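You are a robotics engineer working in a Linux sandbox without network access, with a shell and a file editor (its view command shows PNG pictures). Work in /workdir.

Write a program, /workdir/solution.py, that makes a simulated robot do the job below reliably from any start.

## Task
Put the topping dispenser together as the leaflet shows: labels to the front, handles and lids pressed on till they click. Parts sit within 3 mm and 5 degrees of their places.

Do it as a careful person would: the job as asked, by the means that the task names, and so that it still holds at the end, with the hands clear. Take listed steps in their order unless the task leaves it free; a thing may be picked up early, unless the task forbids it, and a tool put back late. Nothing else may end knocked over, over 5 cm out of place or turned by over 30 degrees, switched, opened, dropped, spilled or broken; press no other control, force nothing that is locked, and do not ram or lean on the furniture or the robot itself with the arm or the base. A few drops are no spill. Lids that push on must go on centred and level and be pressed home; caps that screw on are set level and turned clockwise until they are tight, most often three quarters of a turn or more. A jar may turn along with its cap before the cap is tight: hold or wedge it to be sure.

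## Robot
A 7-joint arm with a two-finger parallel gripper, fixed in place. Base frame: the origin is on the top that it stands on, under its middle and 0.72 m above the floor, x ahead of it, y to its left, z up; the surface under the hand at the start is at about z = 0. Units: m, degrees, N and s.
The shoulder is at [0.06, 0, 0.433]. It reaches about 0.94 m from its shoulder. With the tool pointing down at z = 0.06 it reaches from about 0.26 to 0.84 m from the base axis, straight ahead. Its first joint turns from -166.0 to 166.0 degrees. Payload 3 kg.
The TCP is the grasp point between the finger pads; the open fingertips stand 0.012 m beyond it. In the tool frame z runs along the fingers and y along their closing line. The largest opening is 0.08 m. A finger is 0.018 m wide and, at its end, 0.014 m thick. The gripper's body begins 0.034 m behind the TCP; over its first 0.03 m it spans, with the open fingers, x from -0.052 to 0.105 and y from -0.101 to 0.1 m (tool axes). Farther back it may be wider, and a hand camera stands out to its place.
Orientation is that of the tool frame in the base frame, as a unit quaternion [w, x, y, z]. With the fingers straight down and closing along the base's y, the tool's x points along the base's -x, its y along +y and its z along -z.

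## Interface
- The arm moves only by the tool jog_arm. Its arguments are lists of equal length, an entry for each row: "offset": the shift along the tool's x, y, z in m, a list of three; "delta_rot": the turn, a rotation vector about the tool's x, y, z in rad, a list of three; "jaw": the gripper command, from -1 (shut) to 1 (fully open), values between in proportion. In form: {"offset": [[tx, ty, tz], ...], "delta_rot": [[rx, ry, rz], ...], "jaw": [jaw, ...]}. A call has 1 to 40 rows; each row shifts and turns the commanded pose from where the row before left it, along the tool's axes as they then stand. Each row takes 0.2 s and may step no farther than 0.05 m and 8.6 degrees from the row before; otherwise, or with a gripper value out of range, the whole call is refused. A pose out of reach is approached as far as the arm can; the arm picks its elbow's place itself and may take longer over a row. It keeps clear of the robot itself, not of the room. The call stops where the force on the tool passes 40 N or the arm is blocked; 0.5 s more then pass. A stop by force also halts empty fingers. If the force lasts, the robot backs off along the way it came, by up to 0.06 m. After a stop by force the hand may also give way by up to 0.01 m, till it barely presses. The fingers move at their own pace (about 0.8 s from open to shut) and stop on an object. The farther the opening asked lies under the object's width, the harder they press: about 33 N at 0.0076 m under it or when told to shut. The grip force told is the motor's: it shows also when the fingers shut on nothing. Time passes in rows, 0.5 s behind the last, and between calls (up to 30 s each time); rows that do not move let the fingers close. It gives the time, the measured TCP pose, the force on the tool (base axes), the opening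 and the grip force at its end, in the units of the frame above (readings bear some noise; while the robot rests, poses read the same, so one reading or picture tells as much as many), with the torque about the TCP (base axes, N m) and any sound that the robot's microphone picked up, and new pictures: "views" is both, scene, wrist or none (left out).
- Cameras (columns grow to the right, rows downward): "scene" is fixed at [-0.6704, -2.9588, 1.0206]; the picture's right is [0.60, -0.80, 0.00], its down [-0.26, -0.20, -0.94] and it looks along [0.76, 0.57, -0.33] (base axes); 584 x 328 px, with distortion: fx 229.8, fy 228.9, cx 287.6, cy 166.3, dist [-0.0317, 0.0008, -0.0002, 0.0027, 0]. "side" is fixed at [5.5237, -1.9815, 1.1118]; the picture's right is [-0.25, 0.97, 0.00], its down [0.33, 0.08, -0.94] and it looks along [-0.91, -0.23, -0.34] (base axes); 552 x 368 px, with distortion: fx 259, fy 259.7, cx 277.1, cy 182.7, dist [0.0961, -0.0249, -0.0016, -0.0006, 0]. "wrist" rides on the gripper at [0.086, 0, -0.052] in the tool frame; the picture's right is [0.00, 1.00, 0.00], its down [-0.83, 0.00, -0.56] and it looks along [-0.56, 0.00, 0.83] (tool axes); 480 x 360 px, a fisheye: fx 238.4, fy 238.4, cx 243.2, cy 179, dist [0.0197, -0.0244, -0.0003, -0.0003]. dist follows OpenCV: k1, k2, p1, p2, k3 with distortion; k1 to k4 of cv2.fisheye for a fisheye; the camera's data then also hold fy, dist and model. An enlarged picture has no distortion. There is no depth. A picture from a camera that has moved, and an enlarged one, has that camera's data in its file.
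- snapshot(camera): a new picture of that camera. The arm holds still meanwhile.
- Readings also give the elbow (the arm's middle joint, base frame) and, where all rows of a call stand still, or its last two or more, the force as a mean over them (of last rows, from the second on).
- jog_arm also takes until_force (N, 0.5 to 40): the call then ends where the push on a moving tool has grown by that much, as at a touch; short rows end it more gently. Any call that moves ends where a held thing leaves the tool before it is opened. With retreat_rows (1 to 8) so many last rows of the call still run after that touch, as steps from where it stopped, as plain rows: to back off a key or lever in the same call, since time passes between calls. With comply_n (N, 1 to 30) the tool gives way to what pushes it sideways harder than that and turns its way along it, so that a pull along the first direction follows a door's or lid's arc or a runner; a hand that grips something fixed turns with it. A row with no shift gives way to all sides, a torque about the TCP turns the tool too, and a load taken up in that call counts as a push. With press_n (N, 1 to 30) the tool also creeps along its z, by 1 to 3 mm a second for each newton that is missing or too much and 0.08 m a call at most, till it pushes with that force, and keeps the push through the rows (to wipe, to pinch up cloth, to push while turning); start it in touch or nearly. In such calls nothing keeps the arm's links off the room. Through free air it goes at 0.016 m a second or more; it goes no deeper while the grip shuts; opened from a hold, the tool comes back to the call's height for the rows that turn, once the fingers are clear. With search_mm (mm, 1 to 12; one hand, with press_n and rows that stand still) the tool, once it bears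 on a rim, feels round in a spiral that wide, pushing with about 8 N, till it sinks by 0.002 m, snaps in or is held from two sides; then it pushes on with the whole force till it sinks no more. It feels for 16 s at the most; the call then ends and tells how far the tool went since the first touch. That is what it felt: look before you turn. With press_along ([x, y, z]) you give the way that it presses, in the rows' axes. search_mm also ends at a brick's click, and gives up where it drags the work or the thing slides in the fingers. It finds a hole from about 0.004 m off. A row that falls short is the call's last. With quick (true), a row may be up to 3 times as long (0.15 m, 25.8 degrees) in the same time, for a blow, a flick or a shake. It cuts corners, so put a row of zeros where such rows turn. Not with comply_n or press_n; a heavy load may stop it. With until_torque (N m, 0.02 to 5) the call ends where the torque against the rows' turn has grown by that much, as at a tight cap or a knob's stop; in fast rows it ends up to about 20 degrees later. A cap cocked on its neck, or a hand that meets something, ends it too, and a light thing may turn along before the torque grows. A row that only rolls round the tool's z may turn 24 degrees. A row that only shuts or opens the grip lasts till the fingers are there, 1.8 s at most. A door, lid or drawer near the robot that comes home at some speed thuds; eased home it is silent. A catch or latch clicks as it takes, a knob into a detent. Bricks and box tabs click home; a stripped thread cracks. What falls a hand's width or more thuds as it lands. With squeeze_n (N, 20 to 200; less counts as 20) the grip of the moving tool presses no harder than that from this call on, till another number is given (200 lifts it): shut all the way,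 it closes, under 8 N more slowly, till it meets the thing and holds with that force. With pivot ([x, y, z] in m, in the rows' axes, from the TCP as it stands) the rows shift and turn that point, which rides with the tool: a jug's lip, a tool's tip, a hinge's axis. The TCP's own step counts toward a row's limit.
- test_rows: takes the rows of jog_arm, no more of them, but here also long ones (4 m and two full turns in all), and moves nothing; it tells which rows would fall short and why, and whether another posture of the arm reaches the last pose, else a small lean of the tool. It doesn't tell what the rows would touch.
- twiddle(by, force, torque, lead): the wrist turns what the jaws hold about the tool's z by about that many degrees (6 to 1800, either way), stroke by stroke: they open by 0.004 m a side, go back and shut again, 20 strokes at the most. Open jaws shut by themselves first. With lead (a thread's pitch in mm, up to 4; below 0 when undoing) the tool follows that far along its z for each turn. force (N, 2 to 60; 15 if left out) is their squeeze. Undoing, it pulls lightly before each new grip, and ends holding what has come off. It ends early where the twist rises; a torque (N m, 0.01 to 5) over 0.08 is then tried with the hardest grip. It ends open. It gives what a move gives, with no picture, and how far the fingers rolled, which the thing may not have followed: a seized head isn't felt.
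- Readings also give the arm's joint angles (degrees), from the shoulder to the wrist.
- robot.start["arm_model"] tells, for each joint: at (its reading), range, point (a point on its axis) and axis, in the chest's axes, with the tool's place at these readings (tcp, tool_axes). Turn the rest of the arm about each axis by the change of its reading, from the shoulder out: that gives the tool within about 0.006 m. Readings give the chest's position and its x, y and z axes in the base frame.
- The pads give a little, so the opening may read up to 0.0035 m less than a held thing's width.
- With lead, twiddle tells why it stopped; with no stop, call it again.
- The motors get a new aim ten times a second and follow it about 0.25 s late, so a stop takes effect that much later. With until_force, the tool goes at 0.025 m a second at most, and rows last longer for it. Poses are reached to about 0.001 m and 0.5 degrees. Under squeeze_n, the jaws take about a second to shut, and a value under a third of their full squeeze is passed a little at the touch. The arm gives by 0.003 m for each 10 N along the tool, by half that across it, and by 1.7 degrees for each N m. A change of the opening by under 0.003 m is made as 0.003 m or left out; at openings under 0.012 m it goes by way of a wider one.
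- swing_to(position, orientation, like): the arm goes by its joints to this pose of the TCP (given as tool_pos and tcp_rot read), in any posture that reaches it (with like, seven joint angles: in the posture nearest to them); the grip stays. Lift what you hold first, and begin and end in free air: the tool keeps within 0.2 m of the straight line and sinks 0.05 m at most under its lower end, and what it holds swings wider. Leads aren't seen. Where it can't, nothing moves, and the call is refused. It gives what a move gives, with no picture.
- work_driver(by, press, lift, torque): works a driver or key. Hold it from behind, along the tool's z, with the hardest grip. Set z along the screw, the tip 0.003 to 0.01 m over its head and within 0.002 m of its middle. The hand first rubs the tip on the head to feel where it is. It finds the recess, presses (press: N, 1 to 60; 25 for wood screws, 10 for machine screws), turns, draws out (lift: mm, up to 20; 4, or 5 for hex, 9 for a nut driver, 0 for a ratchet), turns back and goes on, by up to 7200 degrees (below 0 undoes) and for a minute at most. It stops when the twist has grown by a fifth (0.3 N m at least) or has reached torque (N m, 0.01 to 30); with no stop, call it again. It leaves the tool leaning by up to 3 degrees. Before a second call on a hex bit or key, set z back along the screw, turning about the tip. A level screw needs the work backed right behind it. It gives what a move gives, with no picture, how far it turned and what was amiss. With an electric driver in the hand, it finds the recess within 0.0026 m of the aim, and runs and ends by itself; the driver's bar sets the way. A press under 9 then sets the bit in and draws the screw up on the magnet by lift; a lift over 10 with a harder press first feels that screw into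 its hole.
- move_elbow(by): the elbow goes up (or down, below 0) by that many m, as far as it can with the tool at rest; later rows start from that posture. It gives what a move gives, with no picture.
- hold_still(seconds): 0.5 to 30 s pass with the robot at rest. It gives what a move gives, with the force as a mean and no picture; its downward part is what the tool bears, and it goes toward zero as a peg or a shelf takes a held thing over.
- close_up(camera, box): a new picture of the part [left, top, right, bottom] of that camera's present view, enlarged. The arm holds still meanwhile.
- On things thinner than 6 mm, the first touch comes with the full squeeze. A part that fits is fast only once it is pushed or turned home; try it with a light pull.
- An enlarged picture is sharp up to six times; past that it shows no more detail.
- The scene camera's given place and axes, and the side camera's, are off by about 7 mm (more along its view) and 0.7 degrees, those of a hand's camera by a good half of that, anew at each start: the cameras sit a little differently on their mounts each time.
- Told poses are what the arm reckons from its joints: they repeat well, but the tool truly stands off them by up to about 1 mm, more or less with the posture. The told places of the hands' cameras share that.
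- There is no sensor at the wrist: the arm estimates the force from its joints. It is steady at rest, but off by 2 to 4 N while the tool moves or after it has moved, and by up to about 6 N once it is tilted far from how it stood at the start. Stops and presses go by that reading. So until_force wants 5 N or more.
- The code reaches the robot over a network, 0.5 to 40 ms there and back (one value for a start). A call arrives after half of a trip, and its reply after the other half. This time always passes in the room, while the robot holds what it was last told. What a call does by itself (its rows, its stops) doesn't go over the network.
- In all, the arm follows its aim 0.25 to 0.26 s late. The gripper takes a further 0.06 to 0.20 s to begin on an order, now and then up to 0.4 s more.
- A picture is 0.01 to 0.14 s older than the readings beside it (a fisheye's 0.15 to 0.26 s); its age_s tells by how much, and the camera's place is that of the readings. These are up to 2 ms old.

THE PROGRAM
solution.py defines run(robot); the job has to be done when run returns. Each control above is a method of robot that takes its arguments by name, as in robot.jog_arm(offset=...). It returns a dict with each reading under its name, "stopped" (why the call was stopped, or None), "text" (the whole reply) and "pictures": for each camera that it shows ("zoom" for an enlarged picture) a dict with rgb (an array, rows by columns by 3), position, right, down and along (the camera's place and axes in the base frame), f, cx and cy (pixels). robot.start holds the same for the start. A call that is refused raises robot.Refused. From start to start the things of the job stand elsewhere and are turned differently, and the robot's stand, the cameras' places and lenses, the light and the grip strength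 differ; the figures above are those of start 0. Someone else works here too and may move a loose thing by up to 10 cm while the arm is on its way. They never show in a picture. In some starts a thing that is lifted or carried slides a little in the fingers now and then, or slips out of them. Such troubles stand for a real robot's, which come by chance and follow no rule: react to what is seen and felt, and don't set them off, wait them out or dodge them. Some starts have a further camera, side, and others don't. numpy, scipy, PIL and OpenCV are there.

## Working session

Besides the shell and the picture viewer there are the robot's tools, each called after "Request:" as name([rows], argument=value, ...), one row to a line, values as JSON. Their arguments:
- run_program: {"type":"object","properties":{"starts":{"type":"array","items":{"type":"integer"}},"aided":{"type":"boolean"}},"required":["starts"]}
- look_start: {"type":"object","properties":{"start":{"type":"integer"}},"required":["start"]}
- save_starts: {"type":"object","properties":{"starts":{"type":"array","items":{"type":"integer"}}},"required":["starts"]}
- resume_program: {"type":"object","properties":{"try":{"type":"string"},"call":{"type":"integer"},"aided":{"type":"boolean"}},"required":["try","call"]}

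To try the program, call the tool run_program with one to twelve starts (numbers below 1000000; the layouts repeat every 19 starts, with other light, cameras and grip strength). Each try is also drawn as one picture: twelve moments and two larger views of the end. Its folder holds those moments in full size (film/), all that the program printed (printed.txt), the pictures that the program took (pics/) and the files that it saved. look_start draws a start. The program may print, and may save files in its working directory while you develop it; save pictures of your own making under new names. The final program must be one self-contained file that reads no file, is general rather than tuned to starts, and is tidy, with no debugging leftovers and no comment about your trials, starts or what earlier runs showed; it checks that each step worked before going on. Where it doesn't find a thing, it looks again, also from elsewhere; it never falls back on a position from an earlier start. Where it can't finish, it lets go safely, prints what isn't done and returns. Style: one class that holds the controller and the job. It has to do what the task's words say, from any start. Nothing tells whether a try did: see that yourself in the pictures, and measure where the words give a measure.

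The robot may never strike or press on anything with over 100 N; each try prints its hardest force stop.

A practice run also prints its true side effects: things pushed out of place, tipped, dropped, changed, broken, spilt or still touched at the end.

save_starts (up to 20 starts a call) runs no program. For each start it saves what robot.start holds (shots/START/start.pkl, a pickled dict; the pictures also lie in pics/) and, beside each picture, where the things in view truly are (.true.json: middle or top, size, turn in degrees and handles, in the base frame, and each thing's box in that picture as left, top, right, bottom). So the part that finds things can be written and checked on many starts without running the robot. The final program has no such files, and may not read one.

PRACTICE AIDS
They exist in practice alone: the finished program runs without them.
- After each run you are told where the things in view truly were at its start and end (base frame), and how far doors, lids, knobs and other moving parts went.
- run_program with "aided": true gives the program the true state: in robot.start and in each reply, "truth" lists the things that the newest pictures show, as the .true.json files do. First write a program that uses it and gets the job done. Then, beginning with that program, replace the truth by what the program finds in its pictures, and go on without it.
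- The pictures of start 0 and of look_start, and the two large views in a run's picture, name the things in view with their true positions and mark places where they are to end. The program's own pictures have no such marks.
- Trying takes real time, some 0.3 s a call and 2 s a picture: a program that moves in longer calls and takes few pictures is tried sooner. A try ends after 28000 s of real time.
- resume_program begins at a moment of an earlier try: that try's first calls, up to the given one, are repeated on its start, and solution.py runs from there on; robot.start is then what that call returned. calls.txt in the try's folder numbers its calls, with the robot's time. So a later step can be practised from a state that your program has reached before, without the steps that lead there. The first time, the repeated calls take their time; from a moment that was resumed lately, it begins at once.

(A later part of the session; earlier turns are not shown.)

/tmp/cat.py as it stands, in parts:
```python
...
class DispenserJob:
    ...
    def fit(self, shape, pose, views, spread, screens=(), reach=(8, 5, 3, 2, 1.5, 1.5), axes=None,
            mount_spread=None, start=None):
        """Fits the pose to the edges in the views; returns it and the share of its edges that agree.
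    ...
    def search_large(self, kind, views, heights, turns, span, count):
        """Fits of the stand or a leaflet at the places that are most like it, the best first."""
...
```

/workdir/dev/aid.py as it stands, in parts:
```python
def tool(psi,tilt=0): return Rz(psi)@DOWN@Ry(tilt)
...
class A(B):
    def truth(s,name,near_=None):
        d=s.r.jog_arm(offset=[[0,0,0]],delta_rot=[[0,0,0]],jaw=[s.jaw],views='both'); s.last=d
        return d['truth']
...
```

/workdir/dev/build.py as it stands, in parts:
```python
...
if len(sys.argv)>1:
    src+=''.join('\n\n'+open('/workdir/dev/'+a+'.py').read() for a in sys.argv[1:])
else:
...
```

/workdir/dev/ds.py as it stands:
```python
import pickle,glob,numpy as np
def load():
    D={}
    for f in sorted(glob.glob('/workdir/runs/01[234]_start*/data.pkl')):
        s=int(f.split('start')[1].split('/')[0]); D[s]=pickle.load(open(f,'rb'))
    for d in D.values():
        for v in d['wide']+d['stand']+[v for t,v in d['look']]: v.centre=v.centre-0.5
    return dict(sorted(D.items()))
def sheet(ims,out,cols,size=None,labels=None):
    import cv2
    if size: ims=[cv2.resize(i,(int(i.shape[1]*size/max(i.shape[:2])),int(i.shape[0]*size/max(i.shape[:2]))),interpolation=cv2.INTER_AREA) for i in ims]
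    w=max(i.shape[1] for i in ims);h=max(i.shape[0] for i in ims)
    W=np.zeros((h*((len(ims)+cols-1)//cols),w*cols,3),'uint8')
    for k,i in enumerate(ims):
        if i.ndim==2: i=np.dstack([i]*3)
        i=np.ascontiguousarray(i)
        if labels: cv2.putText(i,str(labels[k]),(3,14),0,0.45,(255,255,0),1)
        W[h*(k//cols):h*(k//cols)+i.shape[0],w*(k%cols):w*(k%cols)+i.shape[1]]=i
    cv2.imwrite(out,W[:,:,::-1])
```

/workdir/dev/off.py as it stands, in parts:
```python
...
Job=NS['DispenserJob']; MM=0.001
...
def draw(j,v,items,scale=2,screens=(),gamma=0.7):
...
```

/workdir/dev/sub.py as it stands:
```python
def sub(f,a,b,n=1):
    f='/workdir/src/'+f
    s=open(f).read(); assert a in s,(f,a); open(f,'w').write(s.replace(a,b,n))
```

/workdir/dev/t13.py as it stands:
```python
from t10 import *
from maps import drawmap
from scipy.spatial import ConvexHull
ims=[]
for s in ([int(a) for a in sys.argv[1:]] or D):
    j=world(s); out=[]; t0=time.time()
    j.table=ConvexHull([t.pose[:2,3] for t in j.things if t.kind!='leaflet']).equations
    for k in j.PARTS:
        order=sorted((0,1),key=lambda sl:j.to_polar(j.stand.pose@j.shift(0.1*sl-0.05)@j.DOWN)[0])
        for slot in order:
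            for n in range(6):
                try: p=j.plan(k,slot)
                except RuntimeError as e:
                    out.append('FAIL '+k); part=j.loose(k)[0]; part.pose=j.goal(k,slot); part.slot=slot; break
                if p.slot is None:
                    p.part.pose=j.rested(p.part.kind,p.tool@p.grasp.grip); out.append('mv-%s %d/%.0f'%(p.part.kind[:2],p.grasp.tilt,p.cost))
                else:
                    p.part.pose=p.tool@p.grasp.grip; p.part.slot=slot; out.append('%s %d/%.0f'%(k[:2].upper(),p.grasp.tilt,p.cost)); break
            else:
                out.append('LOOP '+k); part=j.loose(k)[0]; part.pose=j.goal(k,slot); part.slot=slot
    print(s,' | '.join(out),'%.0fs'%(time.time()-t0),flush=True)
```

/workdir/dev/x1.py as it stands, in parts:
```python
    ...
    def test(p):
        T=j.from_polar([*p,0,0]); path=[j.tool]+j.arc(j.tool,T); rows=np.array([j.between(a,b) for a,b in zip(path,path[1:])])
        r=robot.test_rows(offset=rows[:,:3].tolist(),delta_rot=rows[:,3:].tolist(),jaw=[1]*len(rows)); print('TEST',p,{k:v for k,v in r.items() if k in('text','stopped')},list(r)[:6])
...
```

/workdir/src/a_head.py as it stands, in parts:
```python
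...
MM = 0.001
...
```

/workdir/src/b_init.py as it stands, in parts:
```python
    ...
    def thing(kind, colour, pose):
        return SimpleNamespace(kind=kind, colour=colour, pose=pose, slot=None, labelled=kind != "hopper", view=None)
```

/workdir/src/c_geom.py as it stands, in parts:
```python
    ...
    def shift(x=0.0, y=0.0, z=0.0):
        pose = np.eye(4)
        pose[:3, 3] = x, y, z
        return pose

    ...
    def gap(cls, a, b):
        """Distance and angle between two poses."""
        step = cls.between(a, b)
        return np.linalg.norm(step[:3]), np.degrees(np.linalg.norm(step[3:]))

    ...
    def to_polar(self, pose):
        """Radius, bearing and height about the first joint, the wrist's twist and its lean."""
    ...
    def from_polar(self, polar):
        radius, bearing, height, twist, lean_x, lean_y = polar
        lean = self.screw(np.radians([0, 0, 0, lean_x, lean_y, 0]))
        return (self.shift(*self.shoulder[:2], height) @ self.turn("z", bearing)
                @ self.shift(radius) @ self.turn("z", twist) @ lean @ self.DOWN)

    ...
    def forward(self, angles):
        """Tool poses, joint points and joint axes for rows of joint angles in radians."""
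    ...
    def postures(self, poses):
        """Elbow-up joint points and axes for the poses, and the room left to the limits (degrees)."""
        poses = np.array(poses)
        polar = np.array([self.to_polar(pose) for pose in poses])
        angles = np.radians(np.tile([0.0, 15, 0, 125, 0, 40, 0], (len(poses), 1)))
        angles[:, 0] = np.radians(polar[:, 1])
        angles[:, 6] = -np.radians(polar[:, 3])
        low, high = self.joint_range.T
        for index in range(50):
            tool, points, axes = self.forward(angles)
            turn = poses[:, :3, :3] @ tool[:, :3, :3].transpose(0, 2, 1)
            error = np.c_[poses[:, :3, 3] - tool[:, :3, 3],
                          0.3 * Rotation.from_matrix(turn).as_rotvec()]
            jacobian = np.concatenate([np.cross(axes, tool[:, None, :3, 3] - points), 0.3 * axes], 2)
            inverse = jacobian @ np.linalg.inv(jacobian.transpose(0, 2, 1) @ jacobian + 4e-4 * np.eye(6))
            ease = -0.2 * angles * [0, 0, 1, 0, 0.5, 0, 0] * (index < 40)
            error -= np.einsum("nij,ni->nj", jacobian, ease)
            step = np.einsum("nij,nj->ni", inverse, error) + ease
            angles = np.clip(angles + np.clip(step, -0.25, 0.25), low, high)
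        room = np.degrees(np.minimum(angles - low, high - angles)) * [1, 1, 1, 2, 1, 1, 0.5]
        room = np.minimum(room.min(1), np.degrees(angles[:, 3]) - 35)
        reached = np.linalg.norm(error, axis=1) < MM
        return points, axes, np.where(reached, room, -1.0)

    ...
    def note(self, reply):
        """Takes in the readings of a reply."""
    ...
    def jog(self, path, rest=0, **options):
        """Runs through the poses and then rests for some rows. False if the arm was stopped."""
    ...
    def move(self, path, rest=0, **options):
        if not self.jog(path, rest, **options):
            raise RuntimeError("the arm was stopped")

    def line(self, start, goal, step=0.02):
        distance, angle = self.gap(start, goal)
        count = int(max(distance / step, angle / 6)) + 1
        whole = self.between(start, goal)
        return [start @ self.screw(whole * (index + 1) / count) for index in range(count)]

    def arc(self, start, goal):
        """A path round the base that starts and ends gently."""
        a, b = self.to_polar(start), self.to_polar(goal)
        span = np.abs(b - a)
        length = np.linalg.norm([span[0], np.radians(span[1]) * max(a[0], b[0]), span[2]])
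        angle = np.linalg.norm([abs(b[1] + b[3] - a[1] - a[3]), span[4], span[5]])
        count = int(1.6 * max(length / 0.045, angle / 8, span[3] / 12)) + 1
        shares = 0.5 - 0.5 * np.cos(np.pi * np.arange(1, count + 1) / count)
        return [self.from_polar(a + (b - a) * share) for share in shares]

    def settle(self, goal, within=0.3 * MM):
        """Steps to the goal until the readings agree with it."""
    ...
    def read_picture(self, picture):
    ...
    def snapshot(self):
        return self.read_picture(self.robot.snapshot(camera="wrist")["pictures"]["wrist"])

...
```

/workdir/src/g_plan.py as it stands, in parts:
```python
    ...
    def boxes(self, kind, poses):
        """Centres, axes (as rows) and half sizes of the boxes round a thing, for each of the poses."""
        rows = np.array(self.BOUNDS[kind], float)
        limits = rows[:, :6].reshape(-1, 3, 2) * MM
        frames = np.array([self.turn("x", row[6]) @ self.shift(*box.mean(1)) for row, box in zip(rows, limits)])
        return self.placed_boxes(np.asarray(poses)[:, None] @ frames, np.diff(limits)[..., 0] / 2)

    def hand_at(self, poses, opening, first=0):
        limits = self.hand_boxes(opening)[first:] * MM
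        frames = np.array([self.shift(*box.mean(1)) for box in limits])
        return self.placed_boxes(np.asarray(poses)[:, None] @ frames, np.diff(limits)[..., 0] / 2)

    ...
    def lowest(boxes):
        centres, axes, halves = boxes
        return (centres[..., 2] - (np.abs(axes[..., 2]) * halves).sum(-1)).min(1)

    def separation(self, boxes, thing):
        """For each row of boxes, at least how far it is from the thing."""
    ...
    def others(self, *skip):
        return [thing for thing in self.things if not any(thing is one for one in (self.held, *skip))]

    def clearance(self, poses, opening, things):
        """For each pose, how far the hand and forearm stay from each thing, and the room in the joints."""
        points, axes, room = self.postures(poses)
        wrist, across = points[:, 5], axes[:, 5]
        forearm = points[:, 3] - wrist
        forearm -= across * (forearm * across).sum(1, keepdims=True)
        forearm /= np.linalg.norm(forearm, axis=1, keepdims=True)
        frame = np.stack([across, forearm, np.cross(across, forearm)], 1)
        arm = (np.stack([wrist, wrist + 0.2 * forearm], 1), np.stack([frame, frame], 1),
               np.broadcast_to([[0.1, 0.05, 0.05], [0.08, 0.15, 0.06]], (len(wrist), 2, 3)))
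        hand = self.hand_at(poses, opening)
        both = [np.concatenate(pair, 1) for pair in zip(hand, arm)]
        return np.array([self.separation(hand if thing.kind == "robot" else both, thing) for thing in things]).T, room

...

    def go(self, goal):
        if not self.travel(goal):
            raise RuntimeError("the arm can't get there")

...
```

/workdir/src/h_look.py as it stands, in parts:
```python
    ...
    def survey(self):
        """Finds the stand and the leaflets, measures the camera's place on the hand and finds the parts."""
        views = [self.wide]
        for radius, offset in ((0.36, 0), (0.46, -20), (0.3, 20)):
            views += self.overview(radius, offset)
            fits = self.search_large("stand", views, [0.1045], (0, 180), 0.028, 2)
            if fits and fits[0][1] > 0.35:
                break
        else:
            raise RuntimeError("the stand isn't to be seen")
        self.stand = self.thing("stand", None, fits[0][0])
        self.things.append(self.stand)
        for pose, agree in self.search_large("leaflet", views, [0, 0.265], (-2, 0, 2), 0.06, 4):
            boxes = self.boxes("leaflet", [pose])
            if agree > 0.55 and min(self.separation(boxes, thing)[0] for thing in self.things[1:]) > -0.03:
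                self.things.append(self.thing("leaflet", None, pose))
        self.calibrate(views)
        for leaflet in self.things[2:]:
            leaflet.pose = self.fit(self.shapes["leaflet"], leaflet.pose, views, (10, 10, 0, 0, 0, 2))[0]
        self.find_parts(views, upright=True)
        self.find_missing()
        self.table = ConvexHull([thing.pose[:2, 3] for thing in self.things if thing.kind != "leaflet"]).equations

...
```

```bash
cd /workdir; ls runs | tail -3; cut -c1-210 runs/016_start10/log.txt
```

```text
014_start7
015_start1
016_start10
  15   22 elbow (13.70 -30.80 -66.90 118.60 -20.30 97.10 22.00)
  16   24 elbow (-21.50 -12.80 -40.30 119.60 -5.80 92.70 6.30) None
  20   24 stand (([0.33 0.211] 0.673) ([0.333 0.111] 0.361))
  26   24 leaflet (([0.1 0.474] 0.677) ([-0.152 -0.59] 0.623) ([0.509 0.816] 0.483) ([0.697 0.739] 0.55))
  46   57 calibrate 4 0.88 [2.26 0.713 3.77 10.06 -4.74 5.89]
  46   57 calibrate 0.828 [2.02 -0.948 4.45 4.26 -3.35 3.04] T[0.5 -0.3 -0.4] y-0.6 t0
  46   57 strips 153.06
  52   64 study hopper 0.829 1.00
  52   64    pic 1
  52   64 found hopper green 0.711 T[0.3 -0.9 -0.9] y179.9 t0
  62   76 study hopper 0.818 1.00
  62   76    pic 2
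  62   76 found hopper orange 0.73 T[0.2 -0.4 -0.7] y-89.9 t0
  70   82 study wheel 0.725 1.00
  70   82    pic 3
  70   82 found wheel red 0.774 T[0.2 -0.3 -0.5] y-0.5 t90
  74   87 study wheel 0.772 1.00
  74   87    pic 4
  74   87 found wheel red 0.755 T[0.8 -0.3 -0.4] y-0.2 t90
  88   98 study chute 0.871 1.00
  88   98    pic 5
  88   98 found chute black 0.822 T[0.6 -0.6 -0.5] y0.4 t0
  92  104 study chute 0.893 1.00
  92  104    pic 6
  92  104 found chute black 0.81 T[-0.2 -0.3 -0.4] y-0.5 t0
 103  115 study lid 0.83 1.00
 103  115    pic 7
 103  115 found lid black 0.855 T[0.1 -0.6 -0.6] y-0.1 t0
 109  123 study lid 0.785 1.00
 109  123    pic 8
 109  123 found lid black 0.816 T[0.5 0.4 -0.9] y0.4 t0
 119  132 study handle 0.801 1.00
 119  132    pic 9
 119  132 found handle white 0.839 T[0.2 -0.1 -0.4] y39.0 t0
 121  135 study handle 0.824 1.00
 121  135    pic 10
 121  135 found handle white 0.724 T[0.5 -0.3 -0.4] y36.0 t0
 122  135 PLAN chute 0 chute fit 10 10.92 [0.312 30.77 0.147 62.66 0 10.00]
 126  140 take chute 10 0.833 [-0.1 -0.1 0.1 0 0 0] T[0.5 -0.6 -0.4] y0.5 t0
 126  140    pic 11
 134  155 width 0.0561 [-0.23 2.24 -0.75]
 145  162 grip chute 0.795 [0.4 -0.5 -1.00 0.2 -0.2 0] T[0.5 -0.6 -0.7] y-0.4 t0
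 145  162 mate stand 0.859 [0.8 0.4 -1.10 0 0 0.1] T[0.1 0.4 -1.40] y-0.4 t0
 145  162    pic 12
 154  168 grip chute 0.796 [0.1 -0 -0.4 -0.1 0.1 0.1] T[0.5 -0.6 0.3] y-0.4 t0
 154  168 mate stand 0.875 [-1.10 -0.5 0.4 0 0 -0.1] T[0.6 -0.7 -1.00] y-0.5 t0
 154  168    pic 13
 167  178   * None stopped in row 17: the force on the tool changed by as much as was asked; the commanded po [-0.3 1.40 -1.20]
 167  178 push 1.05 [-0.4 0.2 1.10 -0.2 0.1 -0] [-0.3 1.40 -1.20]  T[-0.1 -1.30 0.3] y-0.6 t0 rel[-49.90 2.50 119.00] -180
 169  182 seated chute T[-0 -0.7 -0.8] y-0.5 t0 rel[-49.90 2.50 119.00] -180
 170  182 PLAN chute 1 chute fit 0 21.80 [0.368 44.67 0.146 -41.21 0 0]
 172  186 elbow (105.10 -30.40 -116.30 158.30 -76.50 27.80 -91.70)
 173  188 elbow (132.50 -15.10 -139.10 161.40 -54.70 12.00 -105.30) None
 174  188 take chute 0 0.879 [0.2 -0.1 0.2 0 0 -0] T[0 -0.4 -0.2] y-0.5 t0
 174  188    pic 14
 182  200 width 0.0561 [0.23 1.95 -0.92]
 196  212 grip chute 0.841 [-0.6 -0.2 0.5 -0 0.2 -0] T[-0.1 0.2 -0] y-0.3 t0
 197  212 mate stand 0.691 [0.2 0.5 -0.1 0 0 -0.3] T[0.1 -0.5 -1.10] y-0.8 t0
 197  212    pic 15
 204  218 grip chute 0.853 [-0.4 0.2 -0.2 -0 0 0] T[0.1 -0.5 -0.7] y0.2 t0
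 204  218 mate stand 0.735 [0.1 -0.2 0 0 0 -0.1] T[0.3 -0.4 -1.10] y-0.9 t0
 204  218    pic 16
 216  228   * None stopped in row 17: the force on the tool changed by as much as was asked; the commanded po [-1.40 0.8 1.00]
 216  228 push 0.564 [0.1 -0.1 0.6 -0 -0 0.4] [-1.40 0.8 1.00]  T[0.1 -0.5 -0.3] y0.5 t0 rel[50.20 1.50 119.00] -1
 218  232 seated chute T[-0 -0.6 -0.9] y0.1 t0 rel[50.20 1.50 119.00] -1
 219  232 PLAN wheel 0 wheel fit 0 32.32 [0.354 27.26 0.134 -23.80 0 0]
 223  237 take wheel 0 0.795 [-0.7 -0.3 0.6 0 0 -0] T[0.1 -0.7 0.1] y-0.2 t90
 223  237    pic 17
 231  251 width 0.0066 [0.83 2.86 -0.25]
 240  258 grip wheel 0.689 [-0.2 -0 0.6 -0.1 -0.4 0.6] T[-0.2 -1.00 -0.4] y-0.1 t90
 240  258 mate chute 0.788 [-0 0.2 -0 0 0 0] T[-0.2 -0.8 -0.8] y-0.5 t0
 240  258    pic 18
 247  264 grip wheel 0.695 [0 0.2 -0.4 -0.3 0.2 -0.1] T[-0.4 -0.4 0.1] y-0.4 t90
 247  264 mate chute 0.817 [0.2 0.1 0.3 0 0 0] T[-0.3 -0.6 -0.5] y-0.5 t0
 247  264    pic 19
 258  277 push 0.266 [0.6 -0.6 0.3 0.2 -0 0] [0.63 1.50 1.87]  T[-0.7 -0.6 0] y-0.4 t91 rel[-49.50 -5.60 130.00] 0
 261  281 seated wheel T[-1.30 -0.2 -0.4] y-0.5 t90 rel[-50.50 -5.50 130.00] 0
 261  281 PLAN wheel 1 wheel fit 0 32.48 [0.405 40.33 0.134 -37.24 0 0]
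 265  286 take wheel 0 0.784 [-0.4 -0.2 0.5 0 0 -0.1] T[-0.2 -0.5 -0] y-0.6 t90
 265  286    pic 20
 273  300 width 0.0066 [0.41 1.95 1.27]
 280  307 grip wheel 0.69 [-0.4 0.2 0.3 0.1 -0.3 0.5] T[-0.8 0.1 -0.3] y-0.2 t90
 281  307 mate chute 0.799 [0.1 0.3 0.3 0 0 0.3] T[-0.3 -0.6 -0.6] y0.4 t0
 281  307    pic 21
 287  313 grip wheel 0.693 [0.2 -0.3 -0.4 -0 0.1 -0.2] T[-1.00 -0.2 -0.5] y0.3 t90
 287  313 mate chute 0.809 [-0.1 0.2 0 0 0 -0] T[-0.5 -0.6 -0.5] y0.3 t0
 287  313    pic 22
 298  325   * None stopped in row 27: the force on the tool changed by as much as was asked; the commanded po [-0.1 1.50 0.7]
 298  325 push 0.0929 [-0.2 -0.3 0.1 -0 -0.1 -0] [-0.1 1.50 0.7]  T[-0.2 -0.4 -0.3] y-0.7 t91 rel[49.70 -5.50 130.00] 0
 301  329 seated wheel T[-0.5 -0.2 -0.4] y-0.7 t90 rel[49.70 -5.50 130.00] 0
 302  329 PLAN handle 0 handle move -25 97.18 [0.572 41.08 0.021 -41.08 0 47.00]
 307  340 elbow (142.60 -40.30 -136.80 139.30 -24.00 34.10 -123.90)
 308  341 elbow (159.10 -32.60 -149.10 140.20 -2.00 31.40 -139.60) None
 309  341 take handle -25 0.758 [0.2 0.1 0.4 0 0 0] T[0.4 -0 0.1] y39.0 t0
 309  341    pic 23
 319  357 width 0.0308 [-0.82 1.39 -1.22]
 334  368 elbow (163.60 -98.90 -99.00 79.30 -54.80 100.50 65.20)
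 335  369 elbow (163.60 -98.90 -99.00 79.30 -54.70 100.50 65.20) None
 339  372 ERROR handle 0 the arm can't get there
```

```bash
cd /workdir
python3 - <<'EOF'
import sys; sys.path.insert(0,'/workdir/dev')
from sub import sub
sub('c_geom.py','''Elbow-up joint points and axes for the poses, and the room left to the limits (degrees).''','''Elbow-up joint angles for the poses, and the room left to the limits (degrees).''')
sub('c_geom.py','return points, axes, np.where(reached, room, -1.0)','return angles, np.where(reached, room, -1.0)')
s=open('/workdir/src/g_plan.py').read()
a=s.index('    def clearance('); b=s.index('    def go(self')
s=s[:a]+'''    def gaps(self, angles, opening, things):
        """For each row of joint angles, how far the hand and forearm stay from each thing."""
        poses, points, axes = self.forward(angles)
        wrist, across = points[:, 5], axes[:, 5]
        forearm = points[:, 3] - wrist
        forearm -= across * (forearm * across).sum(1, keepdims=True)
        forearm /= np.linalg.norm(forearm, axis=1, keepdims=True)
        frame = np.stack([across, forearm, np.cross(across, forearm)], 1)
        arm = (np.stack([wrist, wrist + 0.2 * forearm], 1), np.stack([frame, frame], 1),
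               np.broadcast_to([[0.1, 0.05, 0.05], [0.08, 0.15, 0.06]], (len(wrist), 2, 3)))
        hand = self.hand_at(poses, opening)
        both = [np.concatenate(pair, 1) for pair in zip(hand, arm)]
        return np.array([self.separation(hand if thing.kind == "robot" else both, thing) for thing in things]).T

    def clearance(self, poses, opening, things):
        """The gaps to the things at each tool pose, and the room left in the joints."""
        angles, room = self.postures(poses)
        return self.gaps(angles, opening, things), room

    # ----------------------------------------------------------------- travel

    def route(self, goal):
        """The lowest way to the goal over everything, or None: tool poses for the way up, joint
        angles for the way across and tool poses for the way down."""
        a, b = self.to_polar(self.tool), self.to_polar(goal)
        opening, things = max(self.reading["grip_width"], 0.04 * (self.jaw + 1)), self.others()
        for extra, radii in itertools.product(np.arange(0, 0.4, 0.04), ((0, 1), (0.34, 0.62))):
            vias = [self.from_polar([np.clip(end[0], *radii), end[1], max(a[2], b[2]) + extra, *end[3:]])
                    for end in (a, b)]
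            up, down = self.arc(self.tool, vias[0]), self.arc(vias[1], goal)
            angles, room = self.postures([self.tool, *up, vias[1], *down])
            count = len(up) + 1
            if room[count - 1:count + 1].min() < 15 or room[count:].min() <= 0:
                continue
            stops = self.postures(self.arc(*vias, 0.3))[0]
            across = np.vstack([np.linspace(*ends, 8) for ends in zip([angles[count - 1], *stops], stops)])
            angles = np.vstack([angles[:count], across, angles[count:]])
            poses, gaps = self.forward(angles)[0], self.gaps(angles, opening, things)
            low = self.lowest(self.hand_at(poses, 0.08))
            if self.held:
                load = self.boxes(self.held.kind, poses @ self.grip)
                gaps = np.minimum(gaps, np.array([self.separation(load, thing) for thing in things]).T)
                low = np.minimum(low, self.lowest(load))
            need = np.full(gaps.shape, 0.025)
            need[:count] = np.minimum(0.025, gaps[0] - 3 * MM)
            need[count + len(across):] = np.minimum(0.025, gaps[-1] - 3 * MM)
            if (gaps > need).all() and low[count:count + len(across)].min() > 0.115:
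                return up, stops, down
        return None

    def swing(self, angles):
        """Goes by the joints, which keeps the elbow from wandering off to a side."""
        pose = self.forward(angles[None])[0][0]
        x, y, z, w = Rotation.from_matrix(pose[:3, :3]).as_quat().tolist()
        try:
            self.note(self.robot.swing_to(position=pose[:3, 3].tolist(), orientation=[w, x, y, z],
                                          like=np.degrees(angles).tolist()))
        except self.robot.Refused as error:
            self.log("REFUSED", error)  #D
            self.jog(self.arc(self.tool, pose), rest=2)
        if np.abs(np.degrees(angles) - self.reading["joint angles"]).max() > 12: self.log("swing off", np.degrees(angles).round(), self.reading["joint angles"])  #D
        if self.reading["stopped"]:
            raise RuntimeError("the arm was stopped")

    def travel(self, goal, within=2 * MM):
        """Goes to the goal through free air. False if there is no way."""
        route = self.route(goal)
        if route is None:
            self.log("NO ROUTE", self.to_polar(self.tool), self.to_polar(goal))  #D
            return False
        up, stops, down = route
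        if self.gap(self.tool, up[-1])[0] > 3 * MM:
            self.move(up)
        astray = np.abs(np.degrees(self.postures([self.tool])[0][0]) - self.reading["joint angles"]).max()
        if astray > 25:
            self.log("astray", astray, self.reading["joint angles"])  #D
            higher = self.shift(z=max(0, min(0.08, 0.42 - self.tool[2, 3]))) @ self.tool
            self.move(self.line(self.tool, higher))
            self.swing(self.postures([higher])[0][0])
        for angles in stops:
            self.swing(angles)
        self.move(self.arc(self.tool, goal), rest=3)
        return self.settle(goal, within)

'''+s[b:]
s=s.replace("return up, stops, down","return up, stops").replace("up, stops, down = route","up, stops = route").replace('''or None: tool poses for the way up, joint
        angles for the way across and tool poses for the way down."""''','''or None: tool poses for the way up and joint
        angles for the way across."""''')
open('/workdir/src/g_plan.py','w').write(s)
sub('c_geom.py','''    def arc(self, start, goal):
        """A path round the base that starts and ends gently."""''','''    def arc(self, start, goal, stride=None):
        """A path round the base: rows that start and end gently, or a few long strides."""''')
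sub('c_geom.py','''        shares = 0.5 - 0.5 * np.cos(np.pi * np.arange(1, count + 1) / count)
''','''        shares = 0.5 - 0.5 * np.cos(np.pi * np.arange(1, count + 1) / count)
        if stride:
            shares = np.linspace(0, 1, int(length / stride) + 2)[1:]
''')
sub('g_plan.py','self.arc(*vias, 0.3)','self.arc(*vias, 0.45)')
sub('h_look.py','''        for leaflet in self.things[2:]:
            leaflet.pose = self.fit(self.shapes["leaflet"], leaflet.pose, views, (10, 10, 0, 0, 0, 2))[0]
''','''        for leaflet in self.things[2:]:
            leaflet.pose, agree = self.fit(self.shapes["leaflet"], leaflet.pose, views, (10, 10, 0, 0, 0, 2))
            self.log("leaflet", leaflet.pose[:2, 3], agree, self.truth(leaflet))  #D
''')
EOF
python3 dev/build.py dbg; sed -n 60,100p runs/016_start10/calls.txt | tr '\n' ';'
```

```text
1454 lines
60 172.4 s jog_arm;61 173.8 s jog_arm;62 177.7 s jog_arm;63 179.3 s jog_arm;64 181.8 s jog_arm;65 186.3 s jog_arm;66 187.8 s move_elbow;67 187.8 s close_up;68 193.1 s jog_arm;69 194.4 s jog_arm;70 195.8 s jog_arm;71 197.1 s jog_arm;72 198.4 s jog_arm;73 200.2 s jog_arm;74 202.1 s jog_arm;75 210.9 s jog_arm;76 211.9 s jog_arm;77 211.9 s close_up;78 213.9 s jog_arm;79 215.2 s jog_arm;80 216.5 s jog_arm;81 217.8 s jog_arm;82 217.9 s close_up;83 219.8 s jog_arm;84 221.2 s jog_arm;85 222.5 s jog_arm;86 223.8 s jog_arm;87 227.8 s jog_arm;88 229.3 s jog_arm;89 231.6 s jog_arm;90 237.2 s jog_arm;91 237.3 s close_up;92 239.0 s jog_arm;93 243.9 s jog_arm;94 245.3 s jog_arm;95 246.6 s jog_arm;96 247.9 s jog_arm;97 249.2 s jog_arm;98 251.0 s jog_arm;99 252.9 s jog_arm;100 258.3 s jog_arm;
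```

Request:
run_program(starts=[10,12], aided=true)

```text
start 10: the program ran to its end; ended at 400 s after 227 calls; force stops 0; side effects: topper knob0 is still touched; picture: runs/017_start10/film.png
truly, at the start (base frame, m): dispenser stand middle [0.327, 0.21, 0.053], turned 94.0 degrees; chute middle [0.394, 0.041, 0.042], turned -118.0 degrees; paddle wheel middle [0.513, 0.047, 0.018], turned 157.0 degrees; green hopper middle [0.282, 0.55, 0.048], turned -178.0 degrees; chute middle [0.32, 0.404, 0.042], turned -114.0 degrees; paddle wheel middle [0.509, 0.301, 0.018], turned 154.0 degrees; orange hopper middle [0.343, -0.072, 0.048], turned 144.0 degrees; dispenser handle middle [0.438, 0.208, 0.01], turned -36.0 degrees; hopper lid middle [0.524, -0.088, 0.013], turned 163.0 degrees; hopper lid middle [0.509, 0.554, 0.013], turned -118.0 degrees; leaflet middle [0.097, 0.474, 0.133], turned 102.0 degrees
truly, at the end (base frame, m): dispenser stand middle [0.327, 0.21, 0.053], turned 94.0 degrees; chute middle [0.321, 0.26, 0.119], turned 94.0 degrees; paddle wheel middle [0.335, 0.161, 0.13], turned 94.0 degrees; green hopper middle [0.282, 0.55, 0.048], turned -178.0 degrees; chute middle [0.327, 0.16, 0.119], turned -86.0 degrees; paddle wheel middle [0.329, 0.26, 0.13], turned 94.0 degrees; orange hopper middle [0.343, -0.072, 0.048], turned 144.0 degrees; dispenser handle middle [0.438, 0.208, 0.12], turned -36.0 degrees; hopper lid middle [0.524, -0.088, 0.013], turned 163.0 degrees; dispenser handle middle [0.438, 0.135, 0.01], turned 141.0 degrees; leaflet middle [0.097, 0.474, 0.133], turned 102.0 degrees
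Not done:

start 12: the program ran to its end; ended at 404 s after 231 calls; force stops 0; side effects: topper knob0 is still touched; picture: runs/017_start12/film.png
truly, at the start (base frame, m): dispenser stand middle [0.454, -0.035, 0.053], turned 128.0 degrees; chute middle [0.304, -0.074, 0.042], turned -120.0 degrees; paddle wheel middle [0.395, -0.343, 0.018], turned 111.0 degrees; green hopper middle [0.503, 0.105, 0.048], turned -55.0 degrees; chute middle [0.61, 0.052, 0.042], turned 41.0 degrees; paddle wheel middle [0.659, -0.015, 0.018], turned 151.0 degrees; orange hopper middle [0.309, -0.305, 0.048], turned -137.0 degrees; dispenser handle middle [0.463, -0.206, 0.01], turned 175.0 degrees; hopper lid middle [0.319, -0.418, 0.013], turned 60.0 degrees; dispenser handle middle [0.588, -0.128, 0.01], turned 123.0 degrees; hopper lid middle [0.768, 0.026, 0.013], turned 71.0 degrees
truly, at the end (base frame, m): dispenser stand middle [0.454, -0.035, 0.053], turned 128.0 degrees; chute middle [0.482, -0.076, 0.119], turned -52.0 degrees; paddle wheel middle [0.489, -0.07, 0.13], turned 128.0 degrees; green hopper middle [0.503, 0.105, 0.048], turned -55.0 degrees; chute middle [0.413, -0.003, 0.129], turned -52.0 degrees; paddle wheel middle [0.411, -0.005, 0.155], turned 131.0 degrees; orange hopper middle [0.309, -0.305, 0.048], turned -137.0 degrees; dispenser handle middle [0.452, 0.026, 0.175], turned 133.0 degrees; hopper lid middle [0.319, -0.418, 0.013], turned 60.0 degrees; hopper lid middle [0.768, 0.026, 0.013], turned 71.0 degrees; leaflet middle [0.337, 0.241, 0.133], turned 57.0 degrees; apple juice pack middle [0.735, 0.318, 0.016], turned 129.0 degrees
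truly, parts that move: breakfast box left inner wall turns from 90 (shut) to 0 (open) degrees: 0 at the start, 0 to 0 on the way, 0 at the end; breakfast box left wall top turns from 90 (shut) to 0 (open) degrees: 0 at the start, 0 to 0 on the way, 0 at the end; breakfast box left front ear turns from 90 (shut) to 0 (open) degrees: -0 at the start, -0 to -0 on the way, -0 at the end; breakfast box left outer wall turns from 90 (shut) to 0 (open) degrees: -0 at the start, -0 to -0 on the way, -0 at the end
Not done:
```

```bash
cd /workdir; for s in 10 12; do grep -v "pic \|study\|found" runs/017_start$s/log.txt | cut -c1-200 | grep -v "^.........  \* None stopped in row" | awk '/PLAN handle/{p=1} p||/leaflet|swing|astray|REFUSED|ROUTE|seated|push|ERROR/'; echo; done
```

```text
  23   19 leaflet (([0.1 0.473] 0.71) ([-0.164 -0.589] 0.649) ([0.509 0.805] 0.485) ([0.698 0.726] 0.61))
  40   46 leaflet [0.099 0.473] 0.834 T[20.80 3.00 -0.5] y-0.3 t0
  40   46 leaflet [-0.163 -0.584] 0.655 T[-259.90 -1077.00 -0.5] y-101.5 t0
  40   46 leaflet [0.694 0.728] 0.529 T[578.50 254.00 -0.5] y168.0 t0
 145  158 push 0.848 [-0.3 -0.1 0.8 0.2 -0.1 -0.1] [0.1 2.20 1.30]  T[0.3 -0.2 -0.4] y-0.5 t0 rel[-49.90 3.50 119.00] -180
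 147  162 seated chute T[0.3 0 -1.30] y-0.4 t0 rel[-49.90 3.50 119.00] -180
 189  207 push 0.214 [0.4 -0.3 0.2 -0.2 0 0.3] [-0.6 -0.1 2.00]  T[-0.1 -0.2 -0.3] y0.4 t0 rel[50.20 1.50 119.00] -1
 192  211 seated chute T[-0.5 -0.6 -0.5] y0.1 t0 rel[50.20 1.50 119.00] -1
 203  231 ERROR wheel 0 the fingers missed it
 269  313 push -0.185 [-0.6 -0.3 -0.2 -0 0 0] [-0.74 0.98 7.06]  T[0.1 0.2 -1.80] y-0.4 t92 rel[-50.40 -4.50 131.00] 0
 272  317 seated wheel T[-0.2 -0.3 -0.6] y-0.5 t90 rel[-49.40 -4.60 130.00] 0
 312  367 push 0.264 [0 0.6 0.3 0.1 0.1 0.2] [0.9 1.10 1.26]  T[-0.7 0.1 -0.2] y-0.5 t90 rel[49.70 -5.50 130.00] 0
 315  371 seated wheel T[-0.2 0.2 -0.5] y-0.6 t90 rel[49.70 -5.50 130.00] 0
 317  371 PLAN handle 0 handle move 47 98.36 [0.554 37.41 0.021 52.59 0 -25.00]
 321  378 take handle 47 0.79 [-0.1 0.5 -0.5 0 0 0] T[0 0.3 -0.9] y36.0 t0
 329  394 width 0.0308 [0.87 0.9 -1.42]
 332  396 NO ROUTE [0.432 28.82 0.066 16.20 0.254 47.10] [0.554 37.41 0.061 52.59 0 -25.00]
 332  396 ERROR handle 0 the arm can't get there

  23   19 leaflet (([0.582 0.592] 0.333) ([0.668 0.684] 0.408) ([0.334 0.233] 0.494) ([0.334 0.234] 0.479))
 149  168 push -0.203 [-0.6 -0.9 -0.2 -0 -0.1 0.2] [-0.51 0.03 4.43]  T[-0 -0.1 -0.9] y0.2 t0 rel[50.30 2.60 119.00] -180
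 152  172 seated chute T[-1.00 -0.3 -0.7] y-0.0 t0 rel[50.30 2.60 119.00] -180
 193  214 push 0.957 [0.3 -0.3 1.00 -0.1 -0.2 -0] [-0.4 1.30 1.90]  T[-0.1 0.5 -1.20] y0.0 t0 rel[-50.20 2.40 119.00] -180
 195  218 seated chute T[-0.2 -0.1 -2.20] y0.0 t0 rel[-50.20 2.40 119.00] -180
 234  261 push 0.334 [0.2 -0.3 0.3 -0.4 0 0] [0.54 -0.24 2.32]  T[-1.20 -0.3 -1.30] y0.3 t90 rel[50.50 -5.20 130.00] 0
 236  265 seated wheel T[-2.40 -0.7 -1.40] y0.3 t90 rel[49.90 -6.00 130.00] 0
 272  307 push -0.352 [0.2 -0.1 -0.4 -0.2 0.3 -0] [0.82 0.37 4.35]  T[-1.10 0.2 -3.10] y0.1 t92 rel[-49.90 -5.40 131.00] 0
 275  312 seated wheel T[-1.10 -0.1 -1.60] y0.1 t90 rel[-49.90 -5.40 130.00] 0
 277  312 PLAN handle 1 handle move 47 100.51 [0.486 -33.78 0.021 93.78 0 -25.00]
 283  319 take handle 47 0.643 [0 1.00 0.2 0 0 0] T[-0.8 0.7 -0.4] y5.0 t0
 289  330 width 0.0308 [1.10 2.48 3.49]
 303  340 grip handle 0.66 [1.60 0.4 0.2 0 1.20 -0.9] T[-1.30 -0.6 -1.70] y2.1 t72
 307  345 put handle [0.4 0.1 -1.10 -0.2 0.2 0.1] [0.08 1.70 0.46]
 311  350 PLAN handle 1 handle fit 10 25.45 [0.398 4.57 0.129 33.77 0 10.00]
 316  358 take handle 10 0.549 [1.10 -3.40 -0.1 0 0 1.40] T[0.5 0.8 0] y0.3 t90
 324  372 width 0.031 [0.11 2.47 0.99]
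 334  380 grip handle 0.484 [-1.60 -0.4 1.80 -0 7.70 0.4] T[0.3 0.4 -1.40] y-0.8 t90
 334  380 mate chute 0.864 [-0.2 0.4 1.00 0 0 -0.1] T[-1.00 -0.4 -0.5] y0.2 t0
 340  386 grip handle 0.273 [-8.00 -0.1 -7.20 0 -9.70 0.1] T[7.00 4.90 5.30] y0.8 t82
 340  386 mate chute 0.769 [0.2 0.7 -0.2 0 0 -0] T[-1.70 -0.7 -0.6] y0.2 t0
 353  394   * None stopped in row 4: the force on the tool changed by as much as was asked; the commanded pos [7.10 1.90 2.70]
 353  394 push 14.44 [-0.6 -14.40 3.60 -0.3 0.1 0.1] [7.10 1.90 2.70]  T[6.30 5.10 2.10] y-4.7 t119 rel[50.20 -43.00 131.00] 5
 357  395 grip handle 0.095 [1.00 -0 -7.30 -0 1.80 0] T[6.90 4.70 9.70] y-4.8 t120
 357  395 mate chute 0.776 [0 2.20 0.9 0 0 0] T[-2.50 -2.00 0.3] y0.2 t0
 366  401 ERROR handle 1 the arm can't get there
```

```bash
cd /workdir; sed -n '/PLAN wheel 0/,/push/p' runs/017_start10/log.txt | cut -c1-170 | head -24; ls runs/017_start12/*.jpg | tail -7; cat > dev/sh.py <<'EOF'
import sys,glob,cv2
sys.path.insert(0,'/workdir/dev')
from ds import sheet
# usage: sh.py size cols run:n,n,n ...
size,cols=int(sys.argv[1]),int(sys.argv[2]); ims=[];lab=[]
for a in sys.argv[3:]:
    run,ns=a.split(':')
    d=glob.glob('/workdir/runs/%s_start%s'%tuple(run.split('_')))[0]
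    for n in ns.split(','):
        for f in sorted(glob.glob(d+('/d%03d_*.jpg'%int(n) if n.isdigit() else '/d*_%s*.jpg'%n))):
            ims.append(cv2.imread(f)[:,:,::-1]); lab.append(run+' '+f.split('/')[-1][:-4])
sheet(ims,'/tmp/a.png',cols,size,lab)
EOF
python3 dev/sh.py 520 3 017_12:take_handle,put_handle,align_handle
```

```text
 192  211 PLAN wheel 0 wheel fit 0 33.02 [0.354 27.44 0.134 -23.86 0 0]
 196  216 take wheel 0 0.804 [-1.10 0.2 0.2 0 0 -0.1] T[-0.2 -0.2 -0.1] y-0.2 t90
 196  216    pic 17
 203  230 width 0 [0.97 2.29 0.42]
 203  231 ERROR wheel 0 the fingers missed it
 205  235 missing (wheel)
 231  268 study wheel 0.743 1.00
 231  268    pic 18
 231  268 found wheel red 0.744 T[0.2 0.2 -0.2] y-0.2 t90
 231  268 PLAN wheel 0 wheel fit 0 33.03 [0.354 27.44 0.134 -23.86 0 0]
 235  274 take wheel 0 0.807 [-0.3 0.3 0.5 0 0 -0.1] T[-0.4 -0.2 0] y-0.5 t90
 236  274    pic 19
 243  287 width 0.0066 [-0.66 0.29 0.02]
 251  294 grip wheel 0.648 [-0.5 0.7 0 -0.3 -0 0.5] T[0.7 0.2 0.2] y-0.1 t90
 251  294 mate chute 0.821 [0.2 -0.7 0.9 0 0 -0.1] T[0.9 0.2 -0.3] y-0.5 t0
 251  294    pic 20
 258  300 grip wheel 0.682 [-0 -0.4 0.1 -0.2 -0.1 -0.2] T[0.1 0.1 0.2] y0.1 t90
 258  300 mate chute 0.833 [0.1 0.1 -0.3 0 0 0] T[0.8 0.3 -0.7] y-0.5 t0
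 258  300    pic 21
 269  313 push -0.185 [-0.6 -0.3 -0.2 -0 0 0] [-0.74 0.98 7.06]  T[0.1 0.2 -1.80] y-0.4 t92 rel[-50.40 -4.50 131.00] 0
runs/017_start12/d024_align_wheel.jpg
runs/017_start12/d025_take_handle.jpg
runs/017_start12/d026_put_handle.jpg
runs/017_start12/d027_take_handle.jpg
runs/017_start12/d028_align_handle.jpg
runs/017_start12/d029_align_handle.jpg
runs/017_start12/d030_align_handle.jpg
```

View /tmp/a.png

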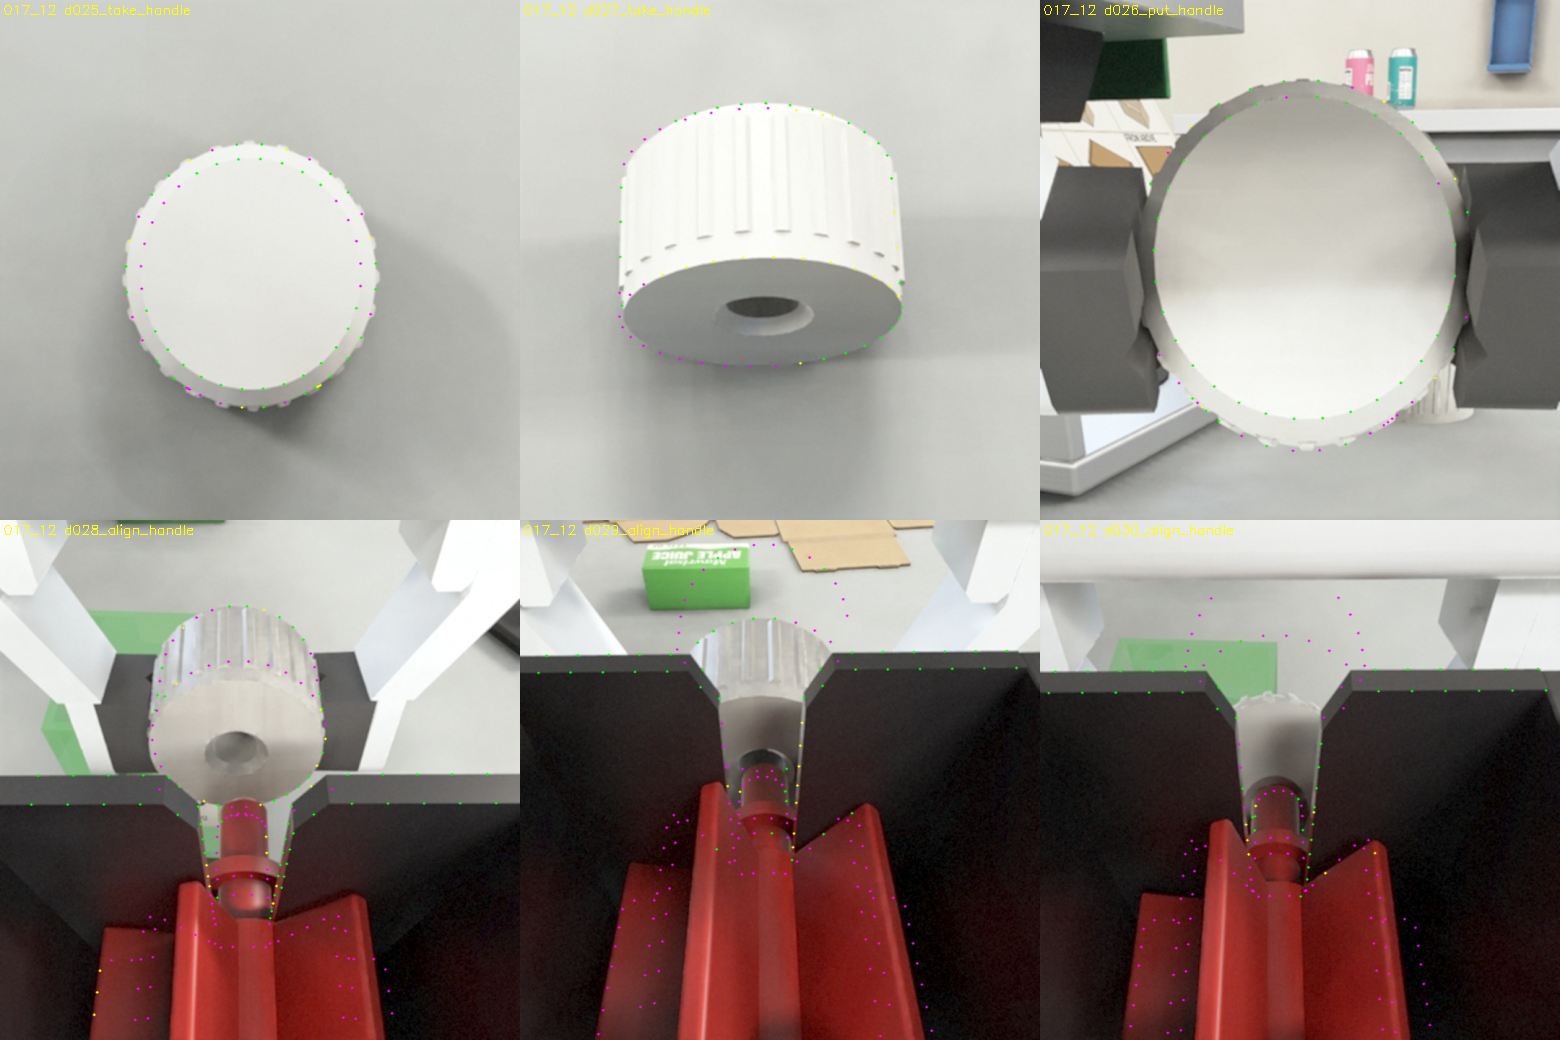

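```bash
cd /workdir; ls runs/017_start12/pics | head -16; cat runs/017_start12/pics/$(ls runs/017_start12/pics | grep json | head -3 | tail -1); grep -n "" runs/017_start10/calls.txt | awk '$2>214 && $2<236' | cut -d: -f2 | tr '\n' ';'; ls runs/017_start10/film
```

```text
000_scene.json
000_scene.png
000_side.json
000_side.png
000_wrist.json
000_wrist.png
005_wrist.json
005_wrist.png
008_wrist.json
008_wrist.png
012_wrist.json
012_wrist.png
015_wrist.json
015_wrist.png
019_wrist.json
019_wrist.png
{"position": [0.1556, -0.3583, 0.3526], "right": [-0.0003, 1.0, 0.0011], "down": [0.8268, -0.0003, 0.5624], "along": [0.5624, 0.0011, -0.8268], "f": 238.4, "cx": 243.2, "cy": 179.0, "fy": 238.4, "dist": [0.0197, -0.0244, -0.0003, -0.0003], "model": "fisheye", "age_s": 0.229}122 215.9 s jog_arm;123 216.0 s close_up;124 217.7 s jog_arm;125 222.7 s jog_arm;126 224.0 s jog_arm;127 225.3 s jog_arm;128 226.6 s jog_arm;129 228.0 s jog_arm;130 229.7 s jog_arm;131 231.4 s jog_arm;132 232.5 s jog_arm;133 234.9 s jog_arm;00_0s.png
01_18s.png
02_50s.png
03_72s.png
04_96s.png
05_128s.png
06_152s.png
07_195s.png
08_235s.png
09_279s.png
10_352s.png
11_400s.png
```

```bash
cd /workdir; cat > dev/rp.py <<'EOF'
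from off import *
import json,pickle
def rdir(r): return glob.glob('/workdir/runs/%s_start%s'%tuple(r.split('_')))[0]
def rjob(r): return Job(SimpleNamespace(start=pickle.load(open(rdir(r)+'/start.pkl','rb'))))
def rviews(j,r,cam='wrist'):
    out=[]
    for f in sorted(glob.glob(rdir(r)+'/pics/*_%s.json'%cam)):
        p=json.load(open(f)); p['rgb']=cv2.imread(f[:-4]+'png')[:,:,::-1].copy()
        v=j.read_picture(p); v.tool=v.told@np.linalg.inv(j.LENS); v.opening=0.08; v.name=f.split('/')[-1]; out.append(v)
    return out
def rstate(r,n):
    j=rjob(r); d=pickle.load(open(rdir(r)+'/d%03d.pkl'%n,'rb')); j.mount=d['mount']; j.grip=d['grip']; j.things=[]
    for k,c,P,slot,held in d['things']:
        t=j.thing(k,c,P); t.slot=slot; j.things.append(t)
        if held: j.held=t
        if k=='stand': j.stand=t
    v=SimpleNamespace(**d['view']); j.tool=v.tool; j.reading=dict(j.reading,grip_width=v.opening)
    return j,v,d
EOF
cat > /tmp/q.py <<'EOF'
import sys; sys.path.insert(0,'/workdir/dev')
from rp import *
j=rjob('017_12'); V=rviews(j,'017_12')[:6]; S=j.shapes['leaflet']
fits=j.search_large("leaflet", V, [0, 0.265], (-2, 0, 2), 0.06, 4)
P=fits[0][0]; print(P[:2,3],np.degrees(np.arctan2(P[1,0],P[0,0])),fits[0][1])
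sheet([draw(j,v,[(S,P)],scale=1)[::-1,::-1] for v in V],'/tmp/a.png',3)
j2=rstate('017_12',1)[0]; j.mount=j2.mount
print(j.fit(S,P,V,(20,20,0,0,0,3))[1]); print([(p[:2,3],a) for p,a in j.search_large("leaflet", V, [0, 0.265], (-2, 0, 2), 0.06, 4)])
EOF
python3 /tmp/q.py
cat > solution.py <<'EOF'
def run(robot):
    print(robot.start['tool_pos'], robot.start['grip_width'])
    robot.snapshot(camera='wrist')
    r=robot.jog_arm(offset=[[0,0,0]]*4,delta_rot=[[0,0,0]]*4,jaw=[-1]*4); print(r['text'])
    robot.snapshot(camera='wrist')
    r=robot.jog_arm(offset=[[0,0,0]]*4,delta_rot=[[0,0,0]]*4,jaw=[-1]*4); print(r['grip_width'])
    robot.snapshot(camera='wrist')
EOF
```

```text
[0.33 0.23] 57.23795757063193 0.49362004433529794
0.8194018382842342
[(array([0.34, 0.24]), np.float64(0.8346817657646664)), (array([ 0.12, -0.44]), np.float64(0.4979806556854967)), (array([ 0.25, -0.29]), np.float64(0.45721236271478416)), (array([0.55, 0.56]), np.float64(0.350057818312884))]
```

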